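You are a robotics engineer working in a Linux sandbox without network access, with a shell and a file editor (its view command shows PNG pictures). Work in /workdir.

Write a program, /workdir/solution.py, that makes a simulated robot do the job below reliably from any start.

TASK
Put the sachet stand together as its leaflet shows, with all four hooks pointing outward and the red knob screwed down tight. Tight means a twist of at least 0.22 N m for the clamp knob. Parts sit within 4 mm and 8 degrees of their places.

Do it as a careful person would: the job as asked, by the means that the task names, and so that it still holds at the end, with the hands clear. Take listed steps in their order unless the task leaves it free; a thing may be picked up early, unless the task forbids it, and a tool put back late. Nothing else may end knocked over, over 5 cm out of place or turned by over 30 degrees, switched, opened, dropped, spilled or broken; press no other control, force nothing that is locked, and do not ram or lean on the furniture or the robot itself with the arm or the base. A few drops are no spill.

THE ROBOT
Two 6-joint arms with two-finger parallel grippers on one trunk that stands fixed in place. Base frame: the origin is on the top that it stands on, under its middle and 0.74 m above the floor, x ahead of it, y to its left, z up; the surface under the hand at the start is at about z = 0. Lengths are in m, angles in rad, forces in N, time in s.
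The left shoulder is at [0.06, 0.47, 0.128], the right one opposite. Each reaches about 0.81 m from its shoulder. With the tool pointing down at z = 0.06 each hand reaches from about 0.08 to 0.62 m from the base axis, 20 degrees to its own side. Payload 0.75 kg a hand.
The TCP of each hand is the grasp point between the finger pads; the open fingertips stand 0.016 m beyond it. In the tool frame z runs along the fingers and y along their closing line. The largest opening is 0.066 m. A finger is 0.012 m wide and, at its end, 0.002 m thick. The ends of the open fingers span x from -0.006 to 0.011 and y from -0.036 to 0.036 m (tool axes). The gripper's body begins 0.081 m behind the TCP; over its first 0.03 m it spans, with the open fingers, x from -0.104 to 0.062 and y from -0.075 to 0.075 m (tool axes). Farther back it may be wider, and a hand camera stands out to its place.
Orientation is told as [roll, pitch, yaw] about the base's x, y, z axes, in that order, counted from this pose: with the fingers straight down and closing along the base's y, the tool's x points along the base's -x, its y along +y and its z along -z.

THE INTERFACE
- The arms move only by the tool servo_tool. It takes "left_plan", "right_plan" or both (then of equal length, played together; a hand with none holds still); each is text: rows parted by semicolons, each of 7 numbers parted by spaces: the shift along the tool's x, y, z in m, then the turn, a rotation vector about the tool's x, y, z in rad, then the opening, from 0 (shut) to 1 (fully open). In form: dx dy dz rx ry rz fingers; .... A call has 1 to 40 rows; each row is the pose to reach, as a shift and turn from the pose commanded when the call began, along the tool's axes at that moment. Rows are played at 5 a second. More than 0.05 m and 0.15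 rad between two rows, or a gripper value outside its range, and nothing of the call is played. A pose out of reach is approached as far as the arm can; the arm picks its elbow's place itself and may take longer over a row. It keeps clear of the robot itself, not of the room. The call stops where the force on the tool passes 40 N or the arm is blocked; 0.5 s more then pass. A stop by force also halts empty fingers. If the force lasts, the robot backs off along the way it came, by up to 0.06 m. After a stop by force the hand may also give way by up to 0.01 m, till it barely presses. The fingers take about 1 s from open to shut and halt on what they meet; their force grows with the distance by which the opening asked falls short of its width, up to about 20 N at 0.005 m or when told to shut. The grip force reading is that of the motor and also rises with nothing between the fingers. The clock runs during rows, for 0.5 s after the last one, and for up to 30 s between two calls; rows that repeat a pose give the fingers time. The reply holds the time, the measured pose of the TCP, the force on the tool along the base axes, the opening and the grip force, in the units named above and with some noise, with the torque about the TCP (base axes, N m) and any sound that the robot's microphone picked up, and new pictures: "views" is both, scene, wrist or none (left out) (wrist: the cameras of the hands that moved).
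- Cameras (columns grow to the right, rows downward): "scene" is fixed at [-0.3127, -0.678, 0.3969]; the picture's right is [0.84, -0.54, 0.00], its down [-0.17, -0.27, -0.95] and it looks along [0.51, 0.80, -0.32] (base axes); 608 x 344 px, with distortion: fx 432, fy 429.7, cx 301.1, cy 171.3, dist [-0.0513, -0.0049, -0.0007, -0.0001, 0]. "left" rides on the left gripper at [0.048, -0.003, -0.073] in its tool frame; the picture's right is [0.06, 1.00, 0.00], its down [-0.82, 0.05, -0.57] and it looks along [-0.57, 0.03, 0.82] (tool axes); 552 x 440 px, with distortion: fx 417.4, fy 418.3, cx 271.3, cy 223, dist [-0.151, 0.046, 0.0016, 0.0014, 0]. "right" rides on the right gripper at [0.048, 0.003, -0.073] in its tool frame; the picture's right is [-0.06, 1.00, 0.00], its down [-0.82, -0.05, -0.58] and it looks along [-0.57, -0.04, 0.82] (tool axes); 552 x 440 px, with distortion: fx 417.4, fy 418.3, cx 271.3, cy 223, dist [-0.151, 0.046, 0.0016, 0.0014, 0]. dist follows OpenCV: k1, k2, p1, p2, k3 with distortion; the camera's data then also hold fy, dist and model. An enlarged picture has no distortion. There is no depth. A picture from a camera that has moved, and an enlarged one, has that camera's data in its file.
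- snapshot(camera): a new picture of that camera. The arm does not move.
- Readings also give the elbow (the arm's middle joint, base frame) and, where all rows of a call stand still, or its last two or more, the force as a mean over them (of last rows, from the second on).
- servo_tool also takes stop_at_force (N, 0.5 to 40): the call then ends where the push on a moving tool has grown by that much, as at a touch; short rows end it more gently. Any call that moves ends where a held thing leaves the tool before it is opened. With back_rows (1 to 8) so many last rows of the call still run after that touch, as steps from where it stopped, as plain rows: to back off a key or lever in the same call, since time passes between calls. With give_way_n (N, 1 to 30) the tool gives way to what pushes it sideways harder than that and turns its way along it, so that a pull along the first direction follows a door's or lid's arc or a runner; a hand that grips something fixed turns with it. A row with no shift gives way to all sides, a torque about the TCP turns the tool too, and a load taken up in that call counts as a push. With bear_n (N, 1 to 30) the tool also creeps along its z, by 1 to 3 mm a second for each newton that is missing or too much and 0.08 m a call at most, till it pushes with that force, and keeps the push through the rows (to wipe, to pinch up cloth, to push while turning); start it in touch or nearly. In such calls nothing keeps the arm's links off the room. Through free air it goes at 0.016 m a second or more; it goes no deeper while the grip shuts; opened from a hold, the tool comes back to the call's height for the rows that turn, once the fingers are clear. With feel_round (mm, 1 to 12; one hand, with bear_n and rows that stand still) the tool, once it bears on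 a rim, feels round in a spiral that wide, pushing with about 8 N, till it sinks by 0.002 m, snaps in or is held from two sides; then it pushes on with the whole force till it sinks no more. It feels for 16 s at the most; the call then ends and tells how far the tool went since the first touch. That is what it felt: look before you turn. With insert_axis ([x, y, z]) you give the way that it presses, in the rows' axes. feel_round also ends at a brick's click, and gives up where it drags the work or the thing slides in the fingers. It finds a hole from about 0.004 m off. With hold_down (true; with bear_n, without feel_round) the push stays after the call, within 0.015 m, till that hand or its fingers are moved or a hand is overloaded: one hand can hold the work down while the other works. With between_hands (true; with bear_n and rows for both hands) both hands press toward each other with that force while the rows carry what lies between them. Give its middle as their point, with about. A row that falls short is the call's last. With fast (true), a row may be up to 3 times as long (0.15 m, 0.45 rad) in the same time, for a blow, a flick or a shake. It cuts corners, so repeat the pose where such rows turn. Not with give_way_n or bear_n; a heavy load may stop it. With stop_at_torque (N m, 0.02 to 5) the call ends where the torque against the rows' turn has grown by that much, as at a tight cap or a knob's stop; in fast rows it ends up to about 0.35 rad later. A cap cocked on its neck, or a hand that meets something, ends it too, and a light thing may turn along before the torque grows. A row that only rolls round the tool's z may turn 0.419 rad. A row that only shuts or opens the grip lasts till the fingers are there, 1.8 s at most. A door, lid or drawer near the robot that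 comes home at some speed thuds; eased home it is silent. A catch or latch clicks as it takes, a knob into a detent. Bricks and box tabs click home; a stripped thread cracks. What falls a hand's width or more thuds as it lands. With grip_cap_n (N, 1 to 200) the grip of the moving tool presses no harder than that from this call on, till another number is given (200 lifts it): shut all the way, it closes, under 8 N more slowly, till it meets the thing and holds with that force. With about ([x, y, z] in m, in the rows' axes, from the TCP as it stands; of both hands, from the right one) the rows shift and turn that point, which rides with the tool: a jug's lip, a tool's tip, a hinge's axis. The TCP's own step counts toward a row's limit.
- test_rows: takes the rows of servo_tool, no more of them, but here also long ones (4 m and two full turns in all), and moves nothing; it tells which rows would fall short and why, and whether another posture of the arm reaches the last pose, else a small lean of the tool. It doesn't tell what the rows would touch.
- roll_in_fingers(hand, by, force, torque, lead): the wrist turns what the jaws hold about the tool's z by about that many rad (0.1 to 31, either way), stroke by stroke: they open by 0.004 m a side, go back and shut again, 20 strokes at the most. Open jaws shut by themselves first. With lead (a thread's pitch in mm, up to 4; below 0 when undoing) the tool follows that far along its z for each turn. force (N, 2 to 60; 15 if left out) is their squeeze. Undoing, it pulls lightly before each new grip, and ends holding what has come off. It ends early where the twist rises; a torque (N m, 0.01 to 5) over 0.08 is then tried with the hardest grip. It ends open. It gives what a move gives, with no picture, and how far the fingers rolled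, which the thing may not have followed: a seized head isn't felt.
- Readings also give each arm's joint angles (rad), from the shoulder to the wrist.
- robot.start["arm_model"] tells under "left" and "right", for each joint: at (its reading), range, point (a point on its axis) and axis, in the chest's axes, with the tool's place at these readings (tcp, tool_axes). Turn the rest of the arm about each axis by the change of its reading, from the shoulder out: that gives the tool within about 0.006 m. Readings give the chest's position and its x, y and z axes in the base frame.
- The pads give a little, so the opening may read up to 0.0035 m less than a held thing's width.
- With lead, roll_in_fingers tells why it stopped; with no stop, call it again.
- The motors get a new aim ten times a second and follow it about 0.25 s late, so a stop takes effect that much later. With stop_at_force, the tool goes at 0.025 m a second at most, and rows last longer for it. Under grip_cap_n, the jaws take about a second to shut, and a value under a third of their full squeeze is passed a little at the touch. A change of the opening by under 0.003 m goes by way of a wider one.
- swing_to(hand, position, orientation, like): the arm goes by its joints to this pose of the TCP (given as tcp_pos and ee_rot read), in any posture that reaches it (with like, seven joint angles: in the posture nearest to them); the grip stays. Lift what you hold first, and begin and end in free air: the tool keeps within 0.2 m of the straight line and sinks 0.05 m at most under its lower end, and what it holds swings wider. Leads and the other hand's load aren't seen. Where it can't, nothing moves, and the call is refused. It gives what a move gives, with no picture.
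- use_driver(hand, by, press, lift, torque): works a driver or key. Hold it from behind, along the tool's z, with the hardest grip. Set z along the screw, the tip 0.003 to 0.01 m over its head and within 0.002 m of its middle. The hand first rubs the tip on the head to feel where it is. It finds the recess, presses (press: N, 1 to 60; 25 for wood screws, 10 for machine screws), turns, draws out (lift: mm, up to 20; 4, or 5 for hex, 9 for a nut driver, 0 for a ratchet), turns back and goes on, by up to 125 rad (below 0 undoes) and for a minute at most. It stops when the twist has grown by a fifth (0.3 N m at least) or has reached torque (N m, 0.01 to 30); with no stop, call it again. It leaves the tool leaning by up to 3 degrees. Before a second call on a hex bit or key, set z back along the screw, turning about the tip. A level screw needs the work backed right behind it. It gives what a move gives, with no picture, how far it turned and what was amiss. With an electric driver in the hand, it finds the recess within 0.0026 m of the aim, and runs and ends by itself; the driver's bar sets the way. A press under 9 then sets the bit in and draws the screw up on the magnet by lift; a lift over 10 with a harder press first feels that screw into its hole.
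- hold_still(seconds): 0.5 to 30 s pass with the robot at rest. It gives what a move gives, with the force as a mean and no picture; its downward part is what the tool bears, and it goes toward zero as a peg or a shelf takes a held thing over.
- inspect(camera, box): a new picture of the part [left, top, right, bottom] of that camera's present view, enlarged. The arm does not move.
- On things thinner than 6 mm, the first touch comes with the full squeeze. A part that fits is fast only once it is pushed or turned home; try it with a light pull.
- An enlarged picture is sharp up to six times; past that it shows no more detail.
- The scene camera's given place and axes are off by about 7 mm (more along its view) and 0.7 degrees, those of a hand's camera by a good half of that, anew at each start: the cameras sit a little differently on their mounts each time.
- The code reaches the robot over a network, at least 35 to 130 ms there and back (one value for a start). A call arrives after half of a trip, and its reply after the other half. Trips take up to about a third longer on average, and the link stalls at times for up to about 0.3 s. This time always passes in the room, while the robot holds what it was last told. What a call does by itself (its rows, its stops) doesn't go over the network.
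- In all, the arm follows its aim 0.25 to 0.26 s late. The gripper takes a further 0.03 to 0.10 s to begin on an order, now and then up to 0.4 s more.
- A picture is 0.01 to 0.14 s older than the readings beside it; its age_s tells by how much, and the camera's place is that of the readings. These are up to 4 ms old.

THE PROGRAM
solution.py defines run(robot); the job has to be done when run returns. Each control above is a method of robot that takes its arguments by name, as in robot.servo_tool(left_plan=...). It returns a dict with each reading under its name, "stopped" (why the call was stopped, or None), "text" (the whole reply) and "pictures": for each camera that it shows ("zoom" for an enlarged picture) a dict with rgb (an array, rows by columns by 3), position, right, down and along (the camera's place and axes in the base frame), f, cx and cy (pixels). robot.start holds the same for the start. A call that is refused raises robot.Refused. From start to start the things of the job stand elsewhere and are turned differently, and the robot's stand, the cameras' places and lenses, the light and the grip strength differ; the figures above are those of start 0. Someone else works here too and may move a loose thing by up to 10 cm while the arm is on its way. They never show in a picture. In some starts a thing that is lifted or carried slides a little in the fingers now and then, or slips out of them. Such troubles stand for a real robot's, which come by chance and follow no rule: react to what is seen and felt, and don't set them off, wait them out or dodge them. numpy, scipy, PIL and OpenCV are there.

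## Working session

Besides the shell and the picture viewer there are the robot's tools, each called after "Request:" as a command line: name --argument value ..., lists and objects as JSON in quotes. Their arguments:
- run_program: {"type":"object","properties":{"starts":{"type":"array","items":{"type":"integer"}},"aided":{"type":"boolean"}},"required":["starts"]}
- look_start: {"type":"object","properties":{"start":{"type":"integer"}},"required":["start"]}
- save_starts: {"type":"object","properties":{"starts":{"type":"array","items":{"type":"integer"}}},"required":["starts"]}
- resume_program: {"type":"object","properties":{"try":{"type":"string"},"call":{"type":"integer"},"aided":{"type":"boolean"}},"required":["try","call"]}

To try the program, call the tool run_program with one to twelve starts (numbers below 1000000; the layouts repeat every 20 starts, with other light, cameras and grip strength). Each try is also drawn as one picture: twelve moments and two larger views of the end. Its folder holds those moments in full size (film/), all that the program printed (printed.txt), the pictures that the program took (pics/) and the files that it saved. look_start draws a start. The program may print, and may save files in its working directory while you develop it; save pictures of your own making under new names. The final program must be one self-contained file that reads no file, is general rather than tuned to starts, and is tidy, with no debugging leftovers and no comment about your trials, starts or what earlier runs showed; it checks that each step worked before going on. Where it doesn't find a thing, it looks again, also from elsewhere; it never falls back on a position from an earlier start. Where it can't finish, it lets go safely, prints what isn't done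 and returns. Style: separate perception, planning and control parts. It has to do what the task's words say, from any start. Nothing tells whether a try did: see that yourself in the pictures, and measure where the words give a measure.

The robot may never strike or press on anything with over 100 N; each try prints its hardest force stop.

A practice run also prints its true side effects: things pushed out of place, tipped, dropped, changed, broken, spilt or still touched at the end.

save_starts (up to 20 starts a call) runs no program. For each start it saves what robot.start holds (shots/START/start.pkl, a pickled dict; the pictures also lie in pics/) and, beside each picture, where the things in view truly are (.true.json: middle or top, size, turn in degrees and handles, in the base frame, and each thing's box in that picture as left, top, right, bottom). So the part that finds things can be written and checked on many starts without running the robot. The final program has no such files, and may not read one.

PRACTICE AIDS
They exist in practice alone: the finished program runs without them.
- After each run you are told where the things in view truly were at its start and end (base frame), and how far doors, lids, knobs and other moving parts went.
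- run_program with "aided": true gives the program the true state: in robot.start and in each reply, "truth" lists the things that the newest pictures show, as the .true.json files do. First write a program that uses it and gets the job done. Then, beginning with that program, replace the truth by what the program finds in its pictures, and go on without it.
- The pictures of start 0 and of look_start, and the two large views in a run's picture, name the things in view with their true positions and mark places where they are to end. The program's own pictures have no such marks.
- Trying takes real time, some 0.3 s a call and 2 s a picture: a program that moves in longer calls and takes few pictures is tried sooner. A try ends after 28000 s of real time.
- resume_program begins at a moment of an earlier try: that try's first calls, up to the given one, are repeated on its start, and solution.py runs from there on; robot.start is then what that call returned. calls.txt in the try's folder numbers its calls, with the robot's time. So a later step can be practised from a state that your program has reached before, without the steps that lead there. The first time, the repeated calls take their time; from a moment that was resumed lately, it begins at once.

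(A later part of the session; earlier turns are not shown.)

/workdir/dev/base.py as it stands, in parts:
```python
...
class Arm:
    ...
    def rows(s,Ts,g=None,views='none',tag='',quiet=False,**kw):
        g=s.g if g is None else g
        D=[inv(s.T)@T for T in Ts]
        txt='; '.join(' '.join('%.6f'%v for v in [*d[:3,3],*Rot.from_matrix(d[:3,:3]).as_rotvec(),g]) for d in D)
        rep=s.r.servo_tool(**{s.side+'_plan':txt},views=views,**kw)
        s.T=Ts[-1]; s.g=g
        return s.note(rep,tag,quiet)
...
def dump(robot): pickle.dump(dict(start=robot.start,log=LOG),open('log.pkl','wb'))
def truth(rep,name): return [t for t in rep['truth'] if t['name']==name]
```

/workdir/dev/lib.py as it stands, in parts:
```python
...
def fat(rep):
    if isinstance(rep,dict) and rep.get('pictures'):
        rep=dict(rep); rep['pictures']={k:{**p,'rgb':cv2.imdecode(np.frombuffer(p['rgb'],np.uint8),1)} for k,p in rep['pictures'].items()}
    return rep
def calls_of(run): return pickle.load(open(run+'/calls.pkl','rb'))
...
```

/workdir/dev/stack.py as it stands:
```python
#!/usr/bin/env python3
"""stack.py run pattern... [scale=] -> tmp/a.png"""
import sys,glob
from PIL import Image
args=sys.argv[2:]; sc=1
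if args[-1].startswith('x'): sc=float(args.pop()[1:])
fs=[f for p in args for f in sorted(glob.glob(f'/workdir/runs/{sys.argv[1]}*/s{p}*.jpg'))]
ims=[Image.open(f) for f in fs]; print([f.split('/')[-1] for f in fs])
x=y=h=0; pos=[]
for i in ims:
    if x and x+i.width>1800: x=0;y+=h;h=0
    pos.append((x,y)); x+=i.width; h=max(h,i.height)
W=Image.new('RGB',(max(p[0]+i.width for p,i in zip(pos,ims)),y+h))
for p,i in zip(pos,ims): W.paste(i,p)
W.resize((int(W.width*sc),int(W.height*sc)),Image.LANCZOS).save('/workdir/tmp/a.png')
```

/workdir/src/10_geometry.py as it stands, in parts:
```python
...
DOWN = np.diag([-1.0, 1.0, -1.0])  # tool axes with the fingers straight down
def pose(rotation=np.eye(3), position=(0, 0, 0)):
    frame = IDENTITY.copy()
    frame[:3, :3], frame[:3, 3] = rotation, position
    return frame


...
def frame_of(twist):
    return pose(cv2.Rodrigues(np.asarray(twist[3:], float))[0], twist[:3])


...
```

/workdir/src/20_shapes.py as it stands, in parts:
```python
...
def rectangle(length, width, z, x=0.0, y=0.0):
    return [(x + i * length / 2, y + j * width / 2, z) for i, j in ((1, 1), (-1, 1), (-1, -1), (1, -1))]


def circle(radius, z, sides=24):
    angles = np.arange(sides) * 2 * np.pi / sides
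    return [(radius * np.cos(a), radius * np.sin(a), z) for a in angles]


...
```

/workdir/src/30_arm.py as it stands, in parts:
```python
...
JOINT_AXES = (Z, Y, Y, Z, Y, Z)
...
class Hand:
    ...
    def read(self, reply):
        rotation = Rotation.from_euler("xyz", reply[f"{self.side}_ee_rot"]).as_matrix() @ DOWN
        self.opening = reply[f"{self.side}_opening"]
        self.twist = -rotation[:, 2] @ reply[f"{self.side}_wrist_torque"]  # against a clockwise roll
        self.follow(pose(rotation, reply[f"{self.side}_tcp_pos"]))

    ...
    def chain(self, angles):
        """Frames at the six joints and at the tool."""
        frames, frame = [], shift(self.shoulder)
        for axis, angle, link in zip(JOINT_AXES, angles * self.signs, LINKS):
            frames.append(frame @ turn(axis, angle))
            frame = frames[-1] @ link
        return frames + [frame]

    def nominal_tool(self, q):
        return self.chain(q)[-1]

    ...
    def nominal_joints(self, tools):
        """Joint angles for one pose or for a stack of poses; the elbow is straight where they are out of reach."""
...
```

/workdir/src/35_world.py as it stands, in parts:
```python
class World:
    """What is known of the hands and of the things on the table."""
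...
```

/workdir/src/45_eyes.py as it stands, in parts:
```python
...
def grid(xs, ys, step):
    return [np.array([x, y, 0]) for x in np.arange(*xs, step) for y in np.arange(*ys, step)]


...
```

```bash
cd /workdir && cat > dev/truth.py <<'E'
#!/usr/bin/env python3
"""truth.py RUN [names]: prints the changes of the true places over an aided run"""
import pickle,sys,glob,numpy as np
C=pickle.load(open(glob.glob('/workdir/runs/'+sys.argv[1]+'*')[0]+'/calls.pkl','rb')); last={}
for k,(n,kw,r) in enumerate(C):
    if not isinstance(r,dict) or not r.get('truth'): continue
    T=r['truth']; T=T['things'] if isinstance(T,dict) else T
    for t in T:
        key=t.get('id',t['name'])
        if sys.argv[2:] and not any(s in t['name'] for s in sys.argv[2:]): continue
        v=np.r_[np.array(t['centre'])*1e3,t['yaw'],t.get('tilt',0)]
        L=last.setdefault(key,[])
        if not any(np.abs(v-u).max()<1.5 for u in L[-6:]) : L.append(v); print(k,'%.0f'%r.get('time_s',0),key,v.round(1))
E
python3 - <<'E'
import pickle
C=pickle.load(open('/workdir/runs/016_start3/calls.pkl','rb'))
for k in (0,5,8,45): print(k,C[k][0],str(C[k][2].get('truth'))[:600])
E
python3 dev/truth.py 016_start3 board foot; python3 dev/truth.py 016_start2 board foot hub knob| tail -20;  python3 dev/truth.py 016_start4 board foot hub | tail -12
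```

```text
0 start [{'name': 'stand foot', 'centre': [0.264, -0.035, 0.033], 'size': [0.17, 0.17, 0.048], 'yaw': -90.0, 'tilt': 0, 'foot_top_z': [0.009, 0.057]}, {'name': 'square post', 'centre': [0.394, 0.095, 0.092], 'size': [0.016, 0.016, 0.165], 'yaw': -90.0, 'tilt': 0, 'foot_top_z': [0.009, 0.174]}, {'name': 'cross hub', 'centre': [0.197, 0.169, 0.017], 'size': [0.082, 0.082, 0.016], 'yaw': -162.0, 'tilt': 0, 'foot_top_z': [0.009, 0.025]}, {'name': 'display hook', 'centre': [0.213, -0.283, 0.011], 'size': [0.103, 0.014, 0.037], 'yaw': 104.0, 'tilt': 90, 'foot_top_z': [0.0, 0.023]}, {'name': 'display hook', 
5 snapshot [{'name': 'stand foot', 'centre': [0.264, -0.035, 0.033], 'size': [0.17, 0.17, 0.048], 'yaw': -90.0, 'tilt': 0, 'foot_top_z': [0.009, 0.057]}, {'name': 'square post', 'centre': [0.394, 0.095, 0.092], 'size': [0.016, 0.016, 0.165], 'yaw': -90.0, 'tilt': 0, 'foot_top_z': [0.009, 0.174]}, {'name': 'cross hub', 'centre': [0.197, 0.169, 0.017], 'size': [0.082, 0.082, 0.016], 'yaw': -162.0, 'tilt': 0, 'foot_top_z': [0.009, 0.025]}, {'name': 'display hook', 'centre': [0.213, -0.283, 0.011], 'size': [0.103, 0.014, 0.037], 'yaw': 104.0, 'tilt': 90, 'foot_top_z': [0.0, 0.023]}, {'name': 'display hook', 
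8 snapshot [{'name': 'stand foot', 'centre': [0.264, -0.035, 0.033], 'size': [0.17, 0.17, 0.048], 'yaw': -90.0, 'tilt': 0, 'foot_top_z': [0.009, 0.057]}, {'name': 'square post', 'centre': [0.394, 0.095, 0.092], 'size': [0.016, 0.016, 0.165], 'yaw': -90.0, 'tilt': 0, 'foot_top_z': [0.009, 0.174]}, {'name': 'cross hub', 'centre': [0.197, 0.169, 0.017], 'size': [0.082, 0.082, 0.016], 'yaw': -162.0, 'tilt': 0, 'foot_top_z': [0.009, 0.025]}, {'name': 'display hook', 'centre': [0.213, -0.283, 0.011], 'size': [0.103, 0.014, 0.037], 'yaw': 104.0, 'tilt': 90, 'foot_top_z': [0.0, 0.023]}, {'name': 'display hook', 
45 snapshot [{'name': 'stand foot', 'centre': [0.264, -0.035, 0.033], 'size': [0.17, 0.17, 0.048], 'yaw': -90.0, 'tilt': 0, 'foot_top_z': [0.009, 0.057]}, {'name': 'square post', 'centre': [0.394, 0.095, 0.092], 'size': [0.016, 0.016, 0.165], 'yaw': -90.0, 'tilt': 0, 'foot_top_z': [0.009, 0.174]}, {'name': 'cross hub', 'centre': [0.197, 0.169, 0.017], 'size': [0.082, 0.082, 0.016], 'yaw': -162.0, 'tilt': 0, 'foot_top_z': [0.009, 0.025]}, {'name': 'display hook', 'centre': [0.213, -0.283, 0.011], 'size': [0.103, 0.014, 0.037], 'yaw': 104.0, 'tilt': 90, 'foot_top_z': [0.0, 0.023]}, {'name': 'display hook', 
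0 0 stand foot [264. -35.  33. -90.   0.]
0 0 stand kit board [309. -35.  17. -90.   0.]
440 776 stand foot [256. -40.  53. -89.  16.]
441 780 stand foot [ 177. -106.   33.  -87.    0.]
441 780 stand kit board [ 232. -102.   17.  -91.    0.]
442 781 stand foot [ 172. -108.   33.  -88.    0.]
442 781 stand kit board [ 227. -104.   17.  -92.    0.]
159 278 cross hub [202. -19. 193. -44.   0.]
160 280 cross hub [201. -18. 168. -44.   0.]
184 314 cross hub [201. -17. 203. -45.   0.]
187 317 cross hub [201. -18. 211. -45.   0.]
192 322 cross hub [201. -18. 201. -45.   1.]
197 328 cross hub [202. -18. 190. -45.   1.]
228 366 cross hub [201. -18. 198. -45.   1.]
237 376 cross hub [201. -17. 192. -45.   0.]
238 378 cross hub [203. -17. 168. -45.   0.]
277 427 cross hub [201. -18. 168. -45.   0.]
303 462 clamp knob [383. 218.  62. -25.   0.]
306 471 clamp knob [202. -19. 225. 104.   1.]
311 478 clamp knob [202. -20. 214. 104.   2.]
312 479 clamp knob [201. -19. 216. 104.   2.]
313 480 clamp knob [202. -19. 211. 104.   2.]
316 483 clamp knob [203. -19. 218. 104.   1.]
321 489 clamp knob [201. -19. 218. 104.   1.]
329 497 clamp knob [202. -18. 207. 104.   0.]
335 507 clamp knob [203. -16. 206. 150.   1.]
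336 508 clamp knob [201. -18. 206. 150.   0.]
359 553 cross hub [266. -35. 193. -89.   1.]
361 555 cross hub [265. -35. 195. -89.   1.]
367 561 cross hub [264. -35. 193. -88.   0.]
368 562 cross hub [264. -35. 189. -88.   0.]
375 570 cross hub [264. -35. 176. -87.   1.]
376 572 cross hub [263. -35. 173. -87.   1.]
382 580 cross hub [264. -42. 169. -90.  13.]
383 581 cross hub [264. -40. 171. -90.   9.]
385 584 cross hub [263. -30. 209. -90.   7.]
390 600 cross hub [263. -28. 210. -90.   7.]
396 622 cross hub [263. -28. 208. -90.   7.]
414 686 cross hub [263. -28. 206. -90.   6.]
```

```bash
cd /workdir && grep -v "side view\|settled\|CHECKP" runs/016_start4/log.txt | cut -c1-160 | grep -v "^[a-z]\|stand 0.9\|load .* 0.[6-9]" | awk 'NR>28' | head -60; python3 dev/stack.py 016_start2 334*together 341*together x0.9
```

```text
[ 56 139.1] closed left 15.0 16.0
[ 65 159.4] stand 0.89 [-1.6  0.5 -0.7 -0.3 -0.4 -1.7]
[ 65 159.4] together {'foot': 0.81, 'post': 0.84}
[ 65 159.4] miss [ 4.8  1.5 43. ] [-0.2 -0.6 -1.1]
[ 74 168.3] together {'foot': 0.79, 'post': 0.82}
[ 74 168.3] miss [ 0.2  0.2 35.1] [-0.1  0.4  0.1]
[ 80 176.4] together {'foot': 0.81, 'post': 0.83}
[ 80 176.4] miss [-0.7  0.5  0.2] [ 0.3 -0.2 -0.5]
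[ 86 183.8] together {'foot': 0.88}
[ 86 183.8] sits post 0.75 [ 0.2  0.7  2.2  0.2  0.1 -0.3]
[ 86 183.8] SETBACK the post is not seen in its seat
[ 86 183.8] plan 0.4 post right [0,0,108|0.0,0.0,-1.0|x+1.0] goal 3
[ 92 201.3] follow post 0.82 [ 0.8 -0.3 -0.5 -0.4  0.2  1.2]
[ 99 209.2] follow post 0.77 [-0.5  0.2 -0.2  0.   0.1 -0.9]
[103 214.3] closed right 15.2 16.0
[111 220.4] together {'foot': 0.77, 'post': 0.77}
[111 220.4] miss [-1.  -0.6 37.8] [-0.1 -0.5  2.3]
[119 228.8] together {'foot': 0.75, 'post': 0.81}
[119 228.8] miss [ 0.3 -0.4 35. ] [-0.2 -0.3  0.8]
[125 237.1] together {'foot': 0.76, 'post': 0.72}
[125 237.1] miss [-0.2  0.2  0.9] [-0.1 -0.4 -1.4]
[131 245.7] together {'foot': 0.88}
[131 245.7] sits post 0.8 [-0.8 -0.2  1.1 -0.1  0.3 -0.2]
[131 245.7] plan 0.6 hub left [0,-29,-3|0.0,0.3,-1.0|x+0.0] goal 3
[137 262.6] follow hub 0.77 [ 0.7  0.9 -0.5 -0.3 -0.9  0.1]
[142 268.1] follow hub 0.72 [-0.  -0.2 -0.5  0.9  0.2  0. ]
[147 275.5] closed left 23.3 24.0
[150 278.2] load hub 0.32 [ -3.3   1.1   8.4   5.6 -18.    0. ]
[150 278.2] load hub 0.39 [ -0.9   0.2   6.   -1.7 -23.5  -0.2]
[150 278.2] SETBACK the hub is not seen in the hand
[152 285.6] time_s: 285.6
[152 285.6] SETBACK the left arm stopped: stopped in row 1 (left hand): the held thing left the tool; the commanded pose is now the measured one
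[157 292.1] stand 0.82 [ 0.4  1.2  0.4 -0.3 -0.  -0.2]
[159 292.1] together {'foot': 0.75, 'post': 0.89}
[159 292.1] sits hub 0.17 [-0.4  0.1 15.4  0.1  0.2  0.1]
[163 297.0] together {'foot': 0.5, 'post': 0.88}
[163 297.0] sits hub 0.19 [-0.3 -0.  11.9 -1.   0.9 -0.5]
[167 302.0] search hub 0.93 [184.8 168.8  18.   -0.8   0.1  14.1]
[167 302.0] plan 0.6 hub left [0,30,-4|0.0,0.0,-1.0|x+0.0] goal 1
[171 318.8] follow hub 0.97 [ 2.   1.4 -0.9  0.6  0.1 -0. ]
[175 323.1] follow hub 0.95 [ 0.1 -0.2 -0.6  0.  -0.2  0.1]
[179 328.4] closed left 22.9 24.0
[187 337.2] together {'foot': 0.93, 'post': 0.81, 'hub': 0.95}
[187 337.2] miss [ 1.4  2.1 43.3] [0.2 0.6 0.2]
[196 347.1] together {'foot': 0.95, 'post': 0.81, 'hub': 0.95}
[196 347.1] miss [ 0.5 -0.6 35.5] [ 1.1  0.4 -0.1]
[205 355.1] together {'foot': 0.94, 'post': 0.83, 'hub': 0.95}
[205 355.1] miss [-0.3 -0.2 35. ] [0.4 0.4 0. ]
[211 361.9] stand 0.84 [ 0.3 -0.3  0.1  0.   0.2  0.8]
[211 361.9] together {'foot': 0.94, 'post': 0.92, 'hub': 0.95}
[211 361.9] miss [-0.3  0.5  0.7] [ 0.3 -0.4  0.9]
[217 368.6] together {'foot': 0.95, 'post': 0.88}
[217 368.6] sits hub 0.68 [-0.4 -0.5  2.9 -0.2  0.1  0.5]
[217 368.6] SETBACK the hub is not seen in its seat
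[217 368.6] plan 0.2 hub right [0,-30,-4|0.0,0.0,-1.0|x-0.0] goal 1
[223 384.8] follow hub 0.98 [ 1.1  0.4 -1.1 -0.  -0.1 -0.3]
[228 390.6] follow hub 0.94 [ 0.1  0.1 -0.3  0.   0.2 -0. ]
[231 395.4] closed right 22.9 24.0
[239 400.9] together {'foot': 0.97, 'post': 0.81, 'hub': 0.89}
[239 400.9] miss [ 0.4 -0.  43.2] [ 0.3 -0.3 -0.7]
['s334_78_together.jpg', 's341_79_together.jpg']
```

View /workdir/tmp/a.png

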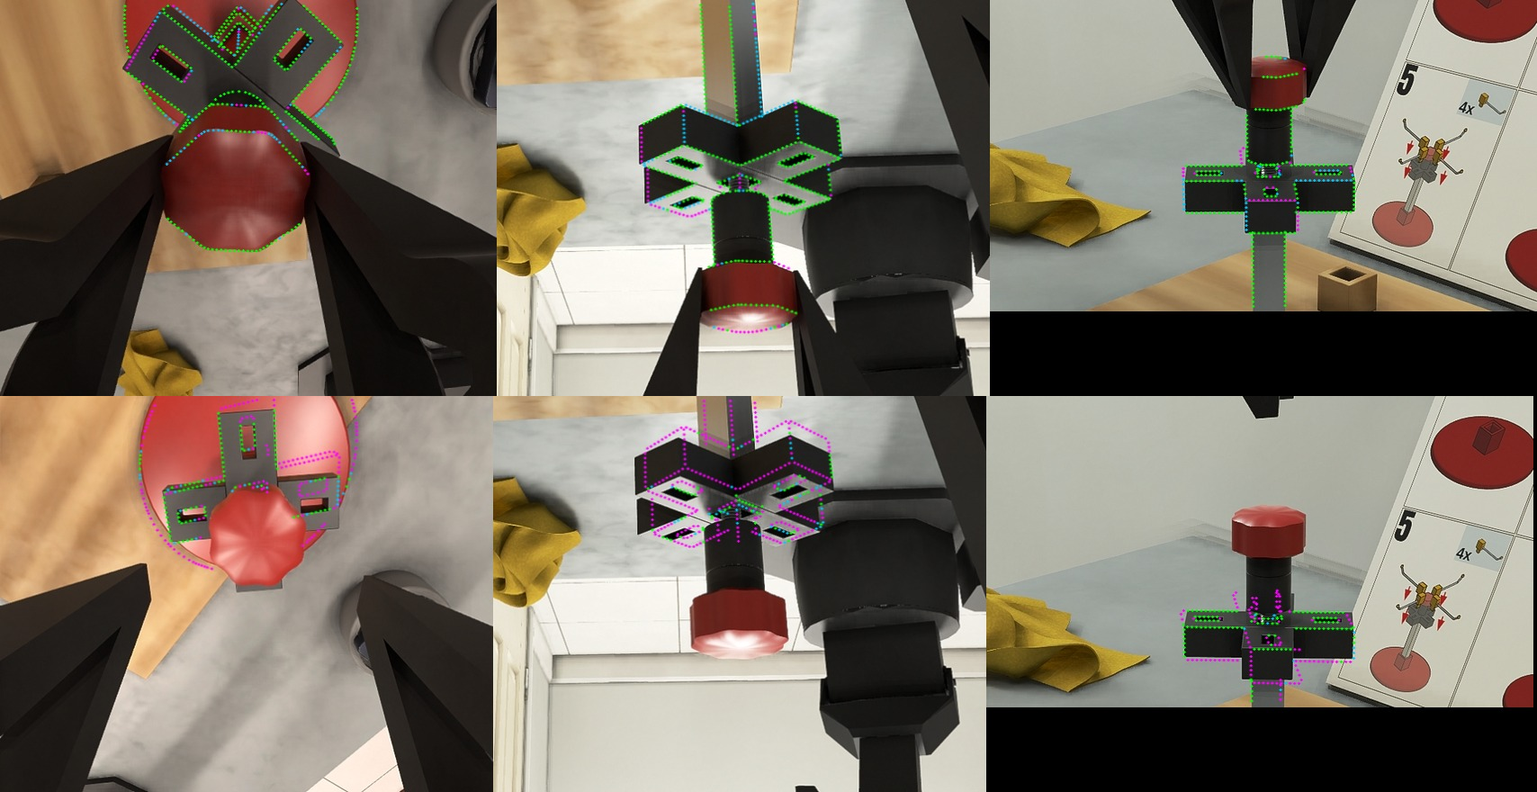

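```bash
cd /workdir && python3 dev/truth.py 016_start4 hub | head -40; grep -v "side view\|settled\|CHECKP" runs/016_start4/log.txt | cut -c1-160 | grep -v "^[a-z]\|stand 0.9" | awk '$1>="[351" && $1<"[420"' | head -50;  python3 dev/stack.py 016_start4 142 150 x0.9
```

```text
0 0 cross hub [182. 174.  17. -75.   0.]
148 277 cross hub [182. 170.  17. -76.   0.]
180 330 cross hub [183. 170.  50. -76.   0.]
183 336 cross hub [265. -33. 213. -91.   1.]
184 337 cross hub [265. -33. 211. -91.   1.]
188 341 cross hub [265. -36. 194. -91.   2.]
189 343 cross hub [265. -36. 190. -91.   3.]
190 344 cross hub [263. -37. 200. -91.   1.]
191 345 cross hub [264. -36. 202. -91.   1.]
197 350 cross hub [264. -35. 199. -91.   1.]
206 359 cross hub [264. -35. 191. -91.   1.]
207 361 cross hub [264. -35. 168. -91.   1.]
233 398 cross hub [266. -35. 199. -91.   0.]
235 400 cross hub [264. -35. 209. -92.   0.]
239 0 cross hub [264. -35. 211. -92.   0.]
240 405 cross hub [263. -35. 201. -91.   1.]
273 0 cross hub [265. -35. 202. -91.   0.]
286 462 cross hub [264. -35. 191. -91.   0.]
287 464 cross hub [265. -34. 168. -91.   0.]
319 504 cross hub [265. -35. 200. -91.   0.]
325 509 cross hub [265. -35. 190. -91.   4.]
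326 511 cross hub [265. -33. 168. -91.   4.]
353 546 cross hub [265. -33. 206. -90.   1.]
358 551 cross hub [264. -34. 197. -89.   1.]
359 553 cross hub [266. -35. 193. -89.   1.]
361 555 cross hub [265. -35. 195. -89.   1.]
367 561 cross hub [264. -35. 193. -88.   0.]
368 562 cross hub [264. -35. 189. -88.   0.]
375 570 cross hub [264. -35. 176. -87.   1.]
376 572 cross hub [263. -35. 173. -87.   1.]
382 580 cross hub [264. -42. 169. -90.  13.]
383 581 cross hub [264. -40. 171. -90.   9.]
385 584 cross hub [263. -30. 209. -90.   7.]
390 600 cross hub [263. -28. 210. -90.   7.]
396 622 cross hub [263. -28. 208. -90.   7.]
414 686 cross hub [263. -28. 206. -90.   6.]
[352 545.2] load hub 0.95 [ 1.3  0.2 -3.4  0.9 -2.7  0.7]
[357 547.6] stand 0.89 [-0.1  0.4 -1.5 -0.1 -0.2  0.6]
[357 547.6] load hub 0.94 [ 0.  -0.  -0.1 -0.   0.1 -0. ]
[357 547.6] together {'foot': 0.97, 'post': 0.71, 'hub': 0.92}
[357 547.6] miss [ 0.8  1.6 43.5] [-0.8  0.  -0.4]
[366 556.7] stand 0.41 [ 2.7  0.8  2.7 -0.  -0.1 -2.7]
[366 556.7] load hub 0.95 [-0.1 -0.   0.2  0.1 -0.1 -0.1]
[366 556.7] together {'foot': 0.39, 'post': 0.54, 'hub': 0.92}
[366 556.7] miss [ 0.3 -1.7 33.6] [-0.2  0.3 -1.1]
[374 565.6] stand 0.34 [-0.5 -1.3 -0.1  0.1 -0.1 -0.4]
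[374 565.6] load hub 0.96 [-0.1 -0.   0.3  0.  -0.3 -0.1]
[374 565.6] together {'foot': 0.24, 'post': 0.28, 'hub': 0.92}
[374 565.6] miss [ 1.3  1.6 39.9] [ 0.4  0.4 -0.4]
[381 574.0] stand 0.51 [ 1.9 -6.7 -0.1  0.5 -0.3 -0.5]
[381 574.0] load hub 0.87 [-0.1  0.   0.4  0.1 -0.5 -0. ]
[381 574.0] together {'foot': 0.01, 'post': 0.37, 'hub': 0.89}
[381 574.0] miss [-0.2 28.3 34.9] [-1.2  0.7  2.4]
[383 580.9] time_s: 580.9
[383 580.9] SETBACK the right arm stopped: stopped in row 4 (right hand): the force on the tool passed its limit at 40 N (the readings are from after the stop);
[387 584.7] load hub 0.7 [-4.  -0.3 -4.5  0.8 -8.   0.8]
[387 584.7] pass on 60 None
[387 584.7] SETBACK there is no place to put the hub down
[389 592.6] load hub 0.86 [ 1.6  0.1 -3.2 -0.6 -0.9 -0.9]
[389 592.6] pass on 60 None
[389 592.6] SETBACK there is no place to put the hub down
[391 599.8] load hub 0.89 [ 0.1  0.1 -0.2 -0.6  0.  -0.2]
[391 599.8] pass on 60 None
[391 599.8] SETBACK there is no place to put the hub down
[393 607.1] load hub 0.9 [ 0.  0. -0. -0.  0. -0.]
[393 607.1] pass on 60 None
[393 607.1] SETBACK there is no place to put the hub down
[395 614.9] load hub 0.9 [-0.  0.  0. -0.  0. -0.]
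[395 614.9] pass on 60 None
[395 614.9] SETBACK there is no place to put the hub down
[397 622.4] load hub 0.9 [-0.  0.  0. -0.  0. -0.]
[397 622.4] pass on 60 None
[397 622.4] SETBACK there is no place to put the hub down
[399 629.8] load hub 0.9 [-0.  0.  0. -0.  0. -0.]
[399 629.8] pass on 60 None
[399 629.8] SETBACK there is no place to put the hub down
[401 637.0] load hub 0.91 [ 0. -0. -0. -0.  0. -0.]
[401 637.0] pass on 60 None
[401 637.0] SETBACK there is no place to put the hub down
[403 643.3] load hub 0.91 [ 0.  0. -0. -0.  0.  0.]
[403 643.3] pass on 60 None
[403 643.3] SETBACK there is no place to put the hub down
[405 650.4] load hub 0.9 [-0.  0. -0. -0.  0. -0.]
[405 650.4] pass on 60 None
[405 650.4] SETBACK there is no place to put the hub down
[407 658.0] load hub 0.91 [-0.  0.  0.  0.  0. -0.]
['s142_25_follow.jpg', 's150_26_load.jpg', 's150_27_load.jpg']
```

View /workdir/tmp/a.png

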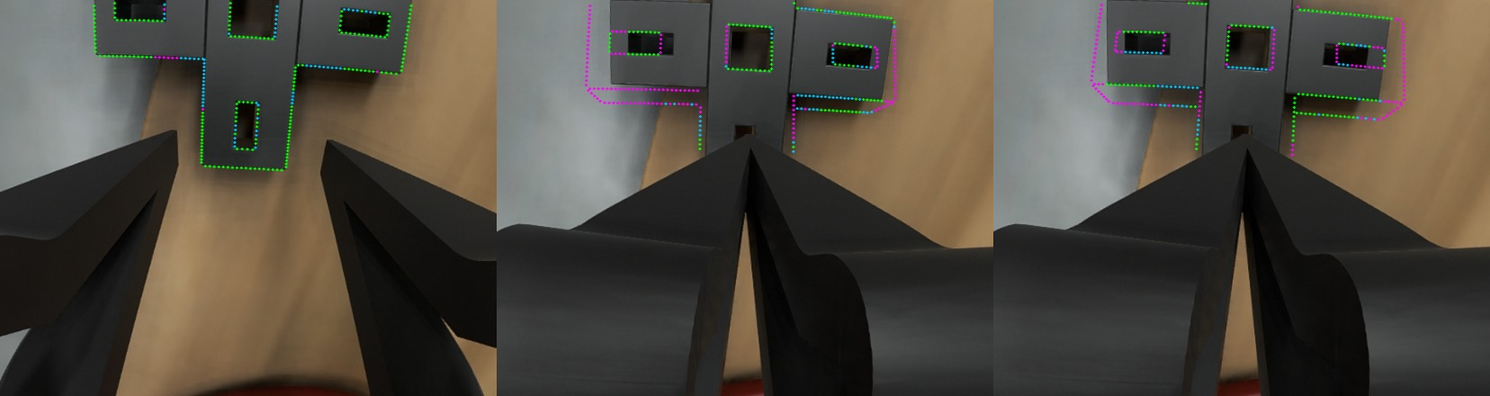

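```bash
cd /workdir && cat > dev/lagdata.py <<'E'
exec(open('/workdir/dev/lib.py').read())
def lagdata(run):
    C=calls_of(run); w=World(fat(C[0][2])); H={h.side:h for h in w.hands}; cmd={}; out=[]
    for k,(n,kw,r) in enumerate(C):
        if not isinstance(r,dict) or 'left_tcp_pos' not in r: continue
        q0={s:H[s].q.copy() for s in H}
        for h in w.hands: h.read(r)
        if n=='swing_to': cmd[kw['hand']]=pose(Rotation.from_euler('xyz',kw['orientation']).as_matrix()@DOWN,kw['position'])
        if n=='servo_tool':
            s='left' if 'left_plan' in kw else 'right'; rows=np.array([list(map(float,x.split())) for x in kw[s+'_plan'].split(';')])
            if r['stopped']: cmd.pop(s,None)
            if s not in cmd: continue
            aims=H[s].nominal_joints([cmd[s]]+[cmd[s]@frame_of(x[:6]) for x in rows]); cmd[s]=cmd[s]@frame_of(rows[-1,:6])
            out.append(dict(k=k,side=s,q0=q0[s],q=H[s].q.copy(),aims=aims,hand=H[s],open=H[s].opening,t=r['time_s']))
        if n=='hold_still':
            for s in cmd: out.append(dict(k=k,side=s,q0=q0[s],q=H[s].q.copy(),aims=H[s].nominal_joints([cmd[s]]*2),hand=H[s],open=H[s].opening,t=r['time_s'],hold=1))
    return out
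if __name__=='__main__':
    for d in lagdata(glob.glob('/workdir/runs/'+sys.argv[1]+'*')[0]):
        if int(sys.argv[2])<=d['k']<=int(sys.argv[3]) and not(d.get('hold') and abs(d['q']-d['q0']).max()<3e-4):
            f=lambda v:' '.join('%5.0f'%x for x in v*1e3)
            h=d['hand']; print(d['k'],d['side'][0],'H' if d.get('hold') else ' ','n%2d'%(len(d['aims'])-1),'daim',f(d['aims'][-1]-d['aims'][0]),'| dq',f(d['q']-d['q0']),'| lag',f(d['q']-d['aims'][-1]),'| dp',((h.nominal_tool(d['q'])-h.nominal_tool(d['q0']))[:3,3]*1e3).round(1))
E
python3 dev/lagdata.py 016_start4 180 208; python3 dev/lagdata.py 016_start4 353 376;  python3 dev/lagdata.py 016_start1 380 396
```

```text
180 l   n 5 daim     0   -78   -69     0   138    -0 | dq     1   -69   -53     3   128     0 | lag     3    35    13    -2    -7     3 | dp [-1.  -1.1 33. ]
181 l H n 1 daim     0     0     0     0     0     0 | dq    -0    -0    -2    -0     2     0 | lag     3    35    11    -2    -5     3 | dp [ 0.1 -0.2  0.5]
183 l   n18 daim     5   776 -1706    -0   965  -253 | dq     1   739 -1700     3   964  -257 | lag    -1    -2    17     1    -7    -1 | dp [  91.4 -203.3  162.8]
184 l H n 1 daim     0     0     0     0     0     0 | dq     0     4     1    -2    -1     2 | lag    -0     1    18    -1    -8     1 | dp [ 0.3 -0.4 -2.2]
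188 l   n 5 daim     6    13    37    -8   -24    -0 | dq     5    21    19    -9   -13    -0 | lag    -1     9     0    -2     3     1 | dp [ -0.1  -2.6 -16.2]
189 l   n 5 daim     2   -38     4     0    -4     0 | dq    -0     0    13     2    -9    -2 | lag    -3    47    10     0    -2    -1 | dp [-0.1 -0.4 -3.8]
190 l   n 3 daim     2   -16    -4    -0    -3     2 | dq     3   -11   -15     2     4     4 | lag    -2    51    -1     2     5     1 | dp [-1.7 -0.7 10.3]
191 l   n 2 daim    -5    -2    -1    -3     0    -0 | dq    -1     2    -9    -3     8    -2 | lag     2    54    -9     2    13    -1 | dp [0.5 0.9 1.7]
192 l   n 1 daim    -0    -0     4    -1    -2    -0 | dq    -0     1    -2     0     2    -0 | lag     2    55   -15     3    16    -1 | dp [0.1 0.1 0.3]
193 l H n 1 daim     0     0     0     0     0     0 | dq    -1    -5     8     1    -5    -1 | lag     1    51    -7     4    11    -2 | dp [0.1 0.2 0.1]
197 l   n 2 daim     3    -6    16    -0    -6     0 | dq     0   -10    31    -1   -19     1 | lag    -2    46     8     3    -3    -1 | dp [-0.   0.3 -3.5]
198 l   n 2 daim    -0    -8    12     6    -8     0 | dq     1    -3     5     1    -3    -1 | lag    -2    51     1    -2     2    -2 | dp [-0.5 -0.   0.5]
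199 l   n 1 daim    -4    -4     6     1    -4     0 | dq    -0    -1     0    -0     1    -0 | lag     2    54    -4    -3     7    -2 | dp [0.1 0.3 0.4]
200 l   n 1 daim    -0    -3     5     1    -4    -0 | dq    -1   -12    17     4   -13     0 | lag     1    46     8     1    -2    -2 | dp [-0.5 -0.1  1.2]
201 l   n 1 daim     4    -3     9    -5    -6    -0 | dq    -0     0    -2     0     1    -0 | lag    -3    50    -3     5     5    -3 | dp [0.1 0.1 0.3]
202 l H n 1 daim     0     0     0     0     0     0 | dq     1    -1     0    -1     0     0 | lag    -2    49    -3     4     5    -2 | dp [-0.2 -0.   0.3]
206 l   n 5 daim     1   -41   111    -4   -80    -1 | dq     1   -39   109    -6   -76     2 | lag    -2    51    -5     3     8    -0 | dp [  0.3   1.  -11.3]
207 l   n 6 daim     0   -31   144     2  -112    -2 | dq     1   -34   138    -0  -110    -1 | lag    -2    49   -10     0    11     1 | dp [ -0.4  -0.  -23. ]
208 l H n 1 daim     0     0     0     0     0     0 | dq     0    -1     2    -0    -1     0 | lag    -2    48    -9     0    11     1 | dp [-0.2  0.1  0. ]
353 r   n 1 daim     3    12   -35    -6    32   -24 | dq     1    15   -39    -3    32   -19 | lag    -9    15     5     8     3    -6 | dp [0.7 1.3 4.6]
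354 r H n 1 daim     0     0     0     0     0     0 | dq     1     2    -4    -1     3     1 | lag    -9    17     1     7     7    -6 | dp [-0.   0.2  0.1]
358 r   n 4 daim    -9     5    36     7   -20   -10 | dq    -2    -0    31     5   -22   -12 | lag    -1    12    -5     5     5    -8 | dp [-0.6 -0.8 -8.9]
359 r   n 5 daim    -1   -44    17     0   -16     0 | dq    -6    -3    17     3   -15     0 | lag    -6    53    -5     7     6    -7 | dp [ 1.8 -1.2 -3.7]
360 r   n 2 daim     6    -8    10    -1   -10    -0 | dq     2    -4     2    -1    -4    -2 | lag   -10    57   -12     7    12    -9 | dp [-0.4  0.5  1.1]
361 r   n 1 daim     0    -4     8     0    -7     5 | dq     1    -6    10     1    -7     1 | lag   -10    55   -10     8    12   -13 | dp [-1.  -0.5 -0.2]
362 r   n 1 daim    -0    -3     6    -0    -7     0 | dq    -1   -11    17    -1   -16    -2 | lag   -10    47     1     7     3   -15 | dp [ 0.2 -0.8  0.1]
363 r H n 1 daim     0     0     0     0     0     0 | dq    -0    -2     3     1    -3    -1 | lag   -11    45     4     8     0   -16 | dp [-0.1 -0.1  0. ]
367 r   n 5 daim    -0    37    12    -1   -17   -27 | dq     2    -1     9    -3   -15   -13 | lag    -8     7     1     7     2    -3 | dp [-0.   1.3 -2.4]
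368 r   n 1 daim     0     1     3     0    -4    -2 | dq     0     5     2    -0     0    -6 | lag    -7    11     1     6     6    -7 | dp [-0.2 -0.1 -3.1]
369 r   n 5 daim    -4   -40    -6     0    -2     7 | dq    -1    -1     0    -0    -2     6 | lag    -4    50     7     6     7    -8 | dp [ 0.6 -0.1  0.6]
370 r   n 2 daim     5    -1    -0     2    -2    -5 | dq    -0    -4     0     1    -3    -6 | lag    -8    48     7     5     6    -9 | dp [-0.1  0.4  1.7]
371 r H n 1 daim     0     0     0     0     0     0 | dq    -0    -0    -1     0     0    -0 | lag    -9    47     6     6     6    -9 | dp [-0.   0.1  0.3]
375 r   n 8 daim     3    51    43    -9   -26    -7 | dq     4    10    36    -9   -27    -7 | lag    -8     7    -1     5     5    -9 | dp [ -0.4  -0.7 -15.1]
376 r   n 5 daim     1   -45    14    -0   -15     5 | dq    -0     1    11     2   -12     2 | lag    -8    52    -4     8     8   -12 | dp [-0.3  0.4 -3.7]
381 r   n32 daim  -139  -502  1059   235  -657  1855 | dq  -140  -505  1052   234  -643  1856 | lag    -5    -4    17     2     4     3 | dp [  14.3 -169.4 -133.1]
382 r   n 2 daim     0     0     0     0     0     0 | dq     1     1    -1    -2    -7    -7 | lag    -4    -3    16     0    -3    -5 | dp [-0.7  1.8 -0.2]
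383 r H n 1 daim     0     0     0     0     0     0 | dq     0     1    -1     1     1    -0 | lag    -4    -3    15     1    -2    -5 | dp [-0.   0.2  0.1]
385 r   n 2 daim     0     0     0     0     0     0 | dq     0     1    -1     3     0    -1 | lag    -4    -2    14     4    -2    -6 | dp [-0.3  0.1 -0.2]
386 r   n 4 daim   -93    84    22   -66  -104     2 | dq   -93    85     8   -60  -106     2 | lag    -4    -1    -0     9    -4    -6 | dp [ 29.4   0.6 -32.4]
387 r   n 5 daim     8   -52     3     9    13     0 | dq    12   -19     4     1    12     5 | lag     1    32     1     1    -4    -1 | dp [-3.4 -0.2  6.5]
388 r   n 5 daim    -3    49     2    -0    -9    -6 | dq    -1    19     4     4    -2    -2 | lag     3     2     2     5     3     2 | dp [-0.5 -2.9 -8.2]
389 r   n 6 daim    -3   -36   -19    -8    -1    -0 | dq    -6   -10    -5    -5    -4    -7 | lag    -0    29    16     8     1    -4 | dp [2.6 2.8 5.2]
390 r H n 1 daim     0     0     0     0     0     0 | dq    -0    -0    -2     1     0     0 | lag    -1    29    14     8     1    -4 | dp [0.2 0.6 0.5]
392 r   n 5 daim   -54    86   -30    36   -35   -39 | dq   -51    57   -29    26   -35   -31 | lag     1    -0    15    -2     1     4 | dp [ 13.7   1.  -18.1]
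393 r   n 3 daim    -1     1    15     1     0    -0 | dq    -1     3     0     3    -1     2 | lag     2     2     0    -1     0     6 | dp [-0.2 -0.6 -1.6]
394 r   n 2 daim     0     0     0     0     0     0 | dq    -1     0     2    -2    -2     1 | lag     1     2     2    -2    -2     7 | dp [ 0.1 -0.3 -0.4]
395 r   n 6 daim     0  -110   -44    67    76  -107 | dq    -2   -76   -32    75    69  -113 | lag    -1    36    14     5    -8     1 | dp [ 0.9 -0.2 33.5]
396 r H n 1 daim     0     0     0     0     0     0 | dq    -0    -1    -1     1     1    -1 | lag    -1    35    13     6    -7     0 | dp [0.1 0.2 0.5]
```

```bash
cd /workdir && cat > dev/lagfit.py <<'E'
exec(open('/workdir/dev/lagdata.py').read().split("if __name__")[0])
import matplotlib; matplotlib.use('Agg'); import matplotlib.pyplot as plt
runs=sorted(glob.glob('/workdir/runs/016*'))+['/workdir/runs/011_start4']
def loads(h,q):
    F=h.chain(q); pts=np.array([F[2][:3,3],F[3][:3,3],F[6][:3,3]])
    return np.array([[h.signs[j]*np.cross(p-F[j][:3,3],-Z)@(F[j][:3,:3]@JOINT_AXES[j])*(j<(2,3,6)[i]) for i,p in enumerate(pts)] for j in range(6)])
D=[]
for ri,r in enumerate(runs):
    L=lagdata(r)
    for d in L:
        if d.get('hold'): continue
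        A=d['aims']; last=A[-1]-A[max(0,len(A)-4)]
        D.append(dict(run=ri*2+(d['side']=='right'),T=loads(d['hand'],d['q']),lag=d['q']-A[-1],dq=d['q']-d['q0'],last=last,n=len(A)-1,daim=A[-1]-A[0],elbow=d['q'][2],end=A[-1]-A[-2]))
pickle.dump(D,open('/workdir/tmp/lag.pkl','wb'))
fig,ax=plt.subplots(2,3,figsize=(18,11))
for j in range(6):
    S=[d for d in D if abs(d['dq'][j])>.006 and d['dq'][j]*d['last'][j]>0 and d['elbow']>.6 and abs(d['lag']).max()<.08]
    t=np.array([d['T'][j]@(.9,.9,.6) for d in S]); 
    if j in(0,5): t=np.array([d['T'][1]@(.9,.9,.6) for d in S])
    lag=np.array([d['lag'][j] for d in S])*1e3; up=np.array([d['dq'][j]>0 for d in S]); c=np.array([d['run'] for d in S])
    a=ax.flat[j]; a.scatter(t[up],lag[up],c=c[up],marker='^',s=14,cmap='tab10',vmin=0,vmax=9); a.scatter(t[~up],lag[~up],c=c[~up],marker='x',s=14,cmap='tab10',vmin=0,vmax=9); a.grid(); a.set_title(str(j))
plt.tight_layout(); plt.savefig('/workdir/tmp/a.png',dpi=85)
E
python3 dev/lagfit.py
```

```text
Traceback (most recent call last):
  File "/workdir/dev/lagfit.py", line 2, in <module>
    import matplotlib; matplotlib.use('Agg'); import matplotlib.pyplot as plt
    ^^^^^^^^^^^^^^^^^
ModuleNotFoundError: No module named 'matplotlib'
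```

```bash
cd /workdir && cat > dev/plot.py <<'E'
import cv2,numpy as np
COL=[(31,119,180),(255,127,14),(44,160,44),(214,39,40),(148,103,189),(140,86,75),(227,119,194),(90,90,90),(188,189,34),(23,190,207)]
def scatter(x,y,c,m,title='',size=(560,430)):
    im=np.full((size[1],size[0],3),255,np.uint8); x=np.asarray(x,float); y=np.asarray(y,float)
    def ax(v):
        lo,hi=np.percentile(v,[.3,99.7]); p=(hi-lo)*.06+1e-9; lo-=p; hi+=p; s=10**np.floor(np.log10((hi-lo)/4)); s*=1 if (hi-lo)/s<10 else 2 if (hi-lo)/s<20 else 5
        return lo,hi,np.arange(np.ceil(lo/s),hi/s)*s
    x0,x1,xt=ax(x); y0,y1,yt=ax(y); P=lambda a,b:(int((a-x0)/(x1-x0)*size[0]),int((y1-b)/(y1-y0)*size[1]))
    for t in xt: cv2.line(im,P(t,y0),P(t,y1),(225,)*3); cv2.putText(im,'%g'%round(t,6),(P(t,y0)[0],size[1]-4),0,.4,(0,0,0))
    for t in yt: cv2.line(im,P(x0,t),P(x1,t),(225,)*3); cv2.putText(im,'%g'%round(t,6),(2,P(x0,t)[1]),0,.4,(0,0,0))
    for a,b,k,u in zip(x,y,c,m):
        cv2.circle(im,P(a,b),2,COL[k%10],-1,cv2.LINE_AA) if u else cv2.drawMarker(im,P(a,b),COL[k%10],cv2.MARKER_TILTED_CROSS,6)
    cv2.putText(im,title,(200,16),0,.55,(0,0,0)); cv2.rectangle(im,(0,0),(size[0]-1,size[1]-1),(0,0,0)); return im
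E
sed -i 's/^import matplotlib.*/sys.path.insert(0,"\/workdir\/dev"); from plot import scatter/; s/^fig,ax=.*/ims=[]/; s/^    a=ax.flat.*/    ims.append(scatter(t,lag,c,up,"joint %d"%j))/; s/^plt.tight.*/sheet(ims)/' dev/lagfit.py && python3 dev/lagfit.py
```

```text
(no output)
```

View /workdir/tmp/a.png

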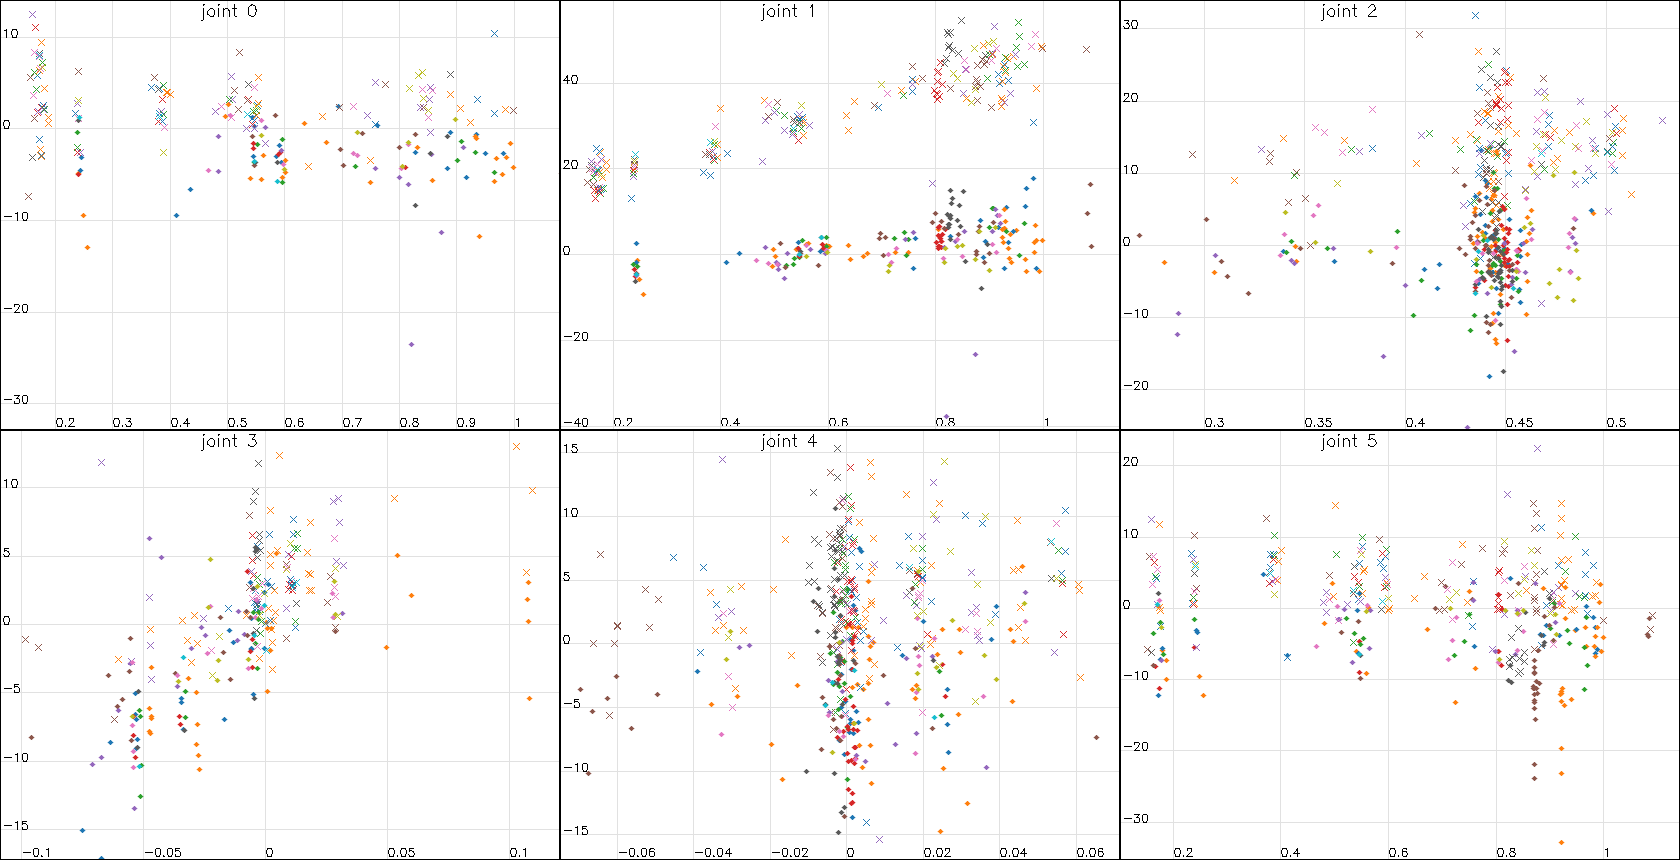

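```bash
cd /workdir
cat > tmp/lf.py <<'E'
import pickle,numpy as np
np.set_printoptions(precision=1,suppress=True,linewidth=200)
D=pickle.load(open('/workdir/tmp/lag.pkl','rb'))
for j in range(6):
  for up in (0,1):
    S=[d for d in D if abs(d['dq'][j])>.006 and d['dq'][j]*d['last'][j]>0 and d['elbow']>.6 and abs(d['lag']).max()<.08 and (d['dq'][j]>0)==up]
    y=np.array([d['lag'][j] for d in S])*1e3
    slow=np.array([abs(d['dq'][j])<.06 for d in S])
    for name,A in (('const',np.ones((len(S),1))),('tcp',np.array([[1,d['T'][j][2]] for d in S])),('wrist',np.array([[1,d['T'][j][1]] for d in S])),('3',np.array([[1,*d['T'][j]] for d in S])),('wrist+slow',np.c_[np.array([[1,d['T'][j][1]] for d in S]),slow]),('tcp+slow',np.c_[np.array([[1,d['T'][j][2]] for d in S]),slow])):
        if j not in(1,2) and name not in('const','tcp'): continue
        w=np.ones(len(y))
        for _ in range(8):
            c=np.linalg.lstsq(A*w[:,None],y*w,rcond=None)[0]; r=y-A@c; w=1/np.sqrt(1+(r/5)**2)
        print(j,up,len(S),name,c,'mad %.1f'%(1.48*np.median(abs(r))), np.array([np.median(r[[d['run']==k for d in S]]) for k in range(8)]) if name=='tcp' else '')
E
python3 tmp/lf.py; python3 dev/stack.py 016_start1 041 x0.7
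```

```text
0 0 116 const [2.8] mad 2.4 
0 0 116 tcp [2.8 0. ] mad 2.4 [-1.1 -0.6 -0.1 -0.7 -0.7  0.3  0.9  2. ]
0 1 104 const [-2.9] mad 2.7 
0 1 104 tcp [-2.9  0. ] mad 2.7 [ 0.2 -1.3 -0.1  0.2 -1.6  0.9  0.1 -0.3]
1 0 189 const [35.4] mad 14.3 
1 0 189 tcp [ 2.6 82.6] mad 3.9 [-2.5 -0.9  0.2 -1.9  0.2 -0.5  1.4  6.3]
1 0 189 wrist [ 3. 85.] mad 4.1 
1 0 189 3 [13.7 38.6 28.5 18.3] mad 3.8 
1 0 189 wrist+slow [ 2.5 87.8 -1. ] mad 4.0 
1 0 189 tcp+slow [ 3.2 79.5  1.1] mad 3.9 
1 1 198 const [2.2] mad 4.6 
1 1 198 tcp [-8.5 25.6] mad 3.2 [-0.3 -0.8  1.1  0.1 -0.9  3.1 -0.8  4.1]
1 1 198 wrist [-9.6 30.4] mad 3.2 
1 1 198 3 [-13.  -13.1  39.1   3.3] mad 3.2 
1 1 198 wrist+slow [-9.5 29.3  0.5] mad 3.3 
1 1 198 tcp+slow [-8.6 23.8  1.7] mad 3.5 
2 0 186 const [13.8] mad 5.2 
2 0 186 tcp [10.5 10.3] mad 5.2 [-1.1  0.9 -0.2  5.6  0.1 -0.2  1.1 -1.5]
2 0 186 wrist [ 1.7 42.4] mad 5.3 
2 0 186 3 [ 1.5 -0.  44.8 -1.3] mad 5.2 
2 0 186 wrist+slow [13.2  5.5 -2.9] mad 4.9 
2 0 186 tcp+slow [15.2 -1.2 -3.1] mad 5.0 
2 1 283 const [-1.2] mad 4.3 
2 1 283 tcp [-2.6  4.7] mad 4.3 [ 1.2  1.8 -0.7  0.2 -2.4  0.8  0.5 -2.5]
2 1 283 wrist [-3.8  8.9] mad 4.2 
2 1 283 3 [-3.7 -0.   7.6  1.1] mad 4.2 
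2 1 283 wrist+slow [-6.1 14.3  1.7] mad 4.4 
2 1 283 tcp+slow [-4.3  8.   1.7] mad 4.5 
3 0 124 const [2.6] mad 3.4 
3 0 124 tcp [ 2.5 42.8] mad 2.8 [-0.4 -0.4  0.6  1.5  0.9 -0.1 -0.2  3.1]
3 1 135 const [-2.8] mad 5.4 
3 1 135 tcp [-1.1 58. ] mad 3.2 [-0.7 -2.2 -0.6 -1.5  1.2  1.3  0.8  1.2]
4 0 261 const [4.1] mad 4.4 
4 0 261 tcp [ 4.  13.7] mad 4.0 [ 0.2 -0.8  0.3 -0.6 -1.4 -0.8 -0.9  1.4]
4 1 209 const [-3.3] mad 5.0 
4 1 209 tcp [-3.4 18.5] mad 4.8 [-1.1 -0.1  1.2 -3.4 -0.3  0.4 -1.9  2.1]
5 0 193 const [3.1] mad 4.4 
5 0 193 tcp [ 3.1 -0. ] mad 4.4 [ 2.5  0.1  0.6  0.4 -0.9  0.4  0.2 -9.3]
5 1 172 const [-4.4] mad 5.3 
5 1 172 tcp [-4.4 -0. ] mad 5.3 [ 0.9 -1.6  0.9 -1.7  2.8 -4.7  2.1 -0.6]
['s041_01_survey.jpg']
```

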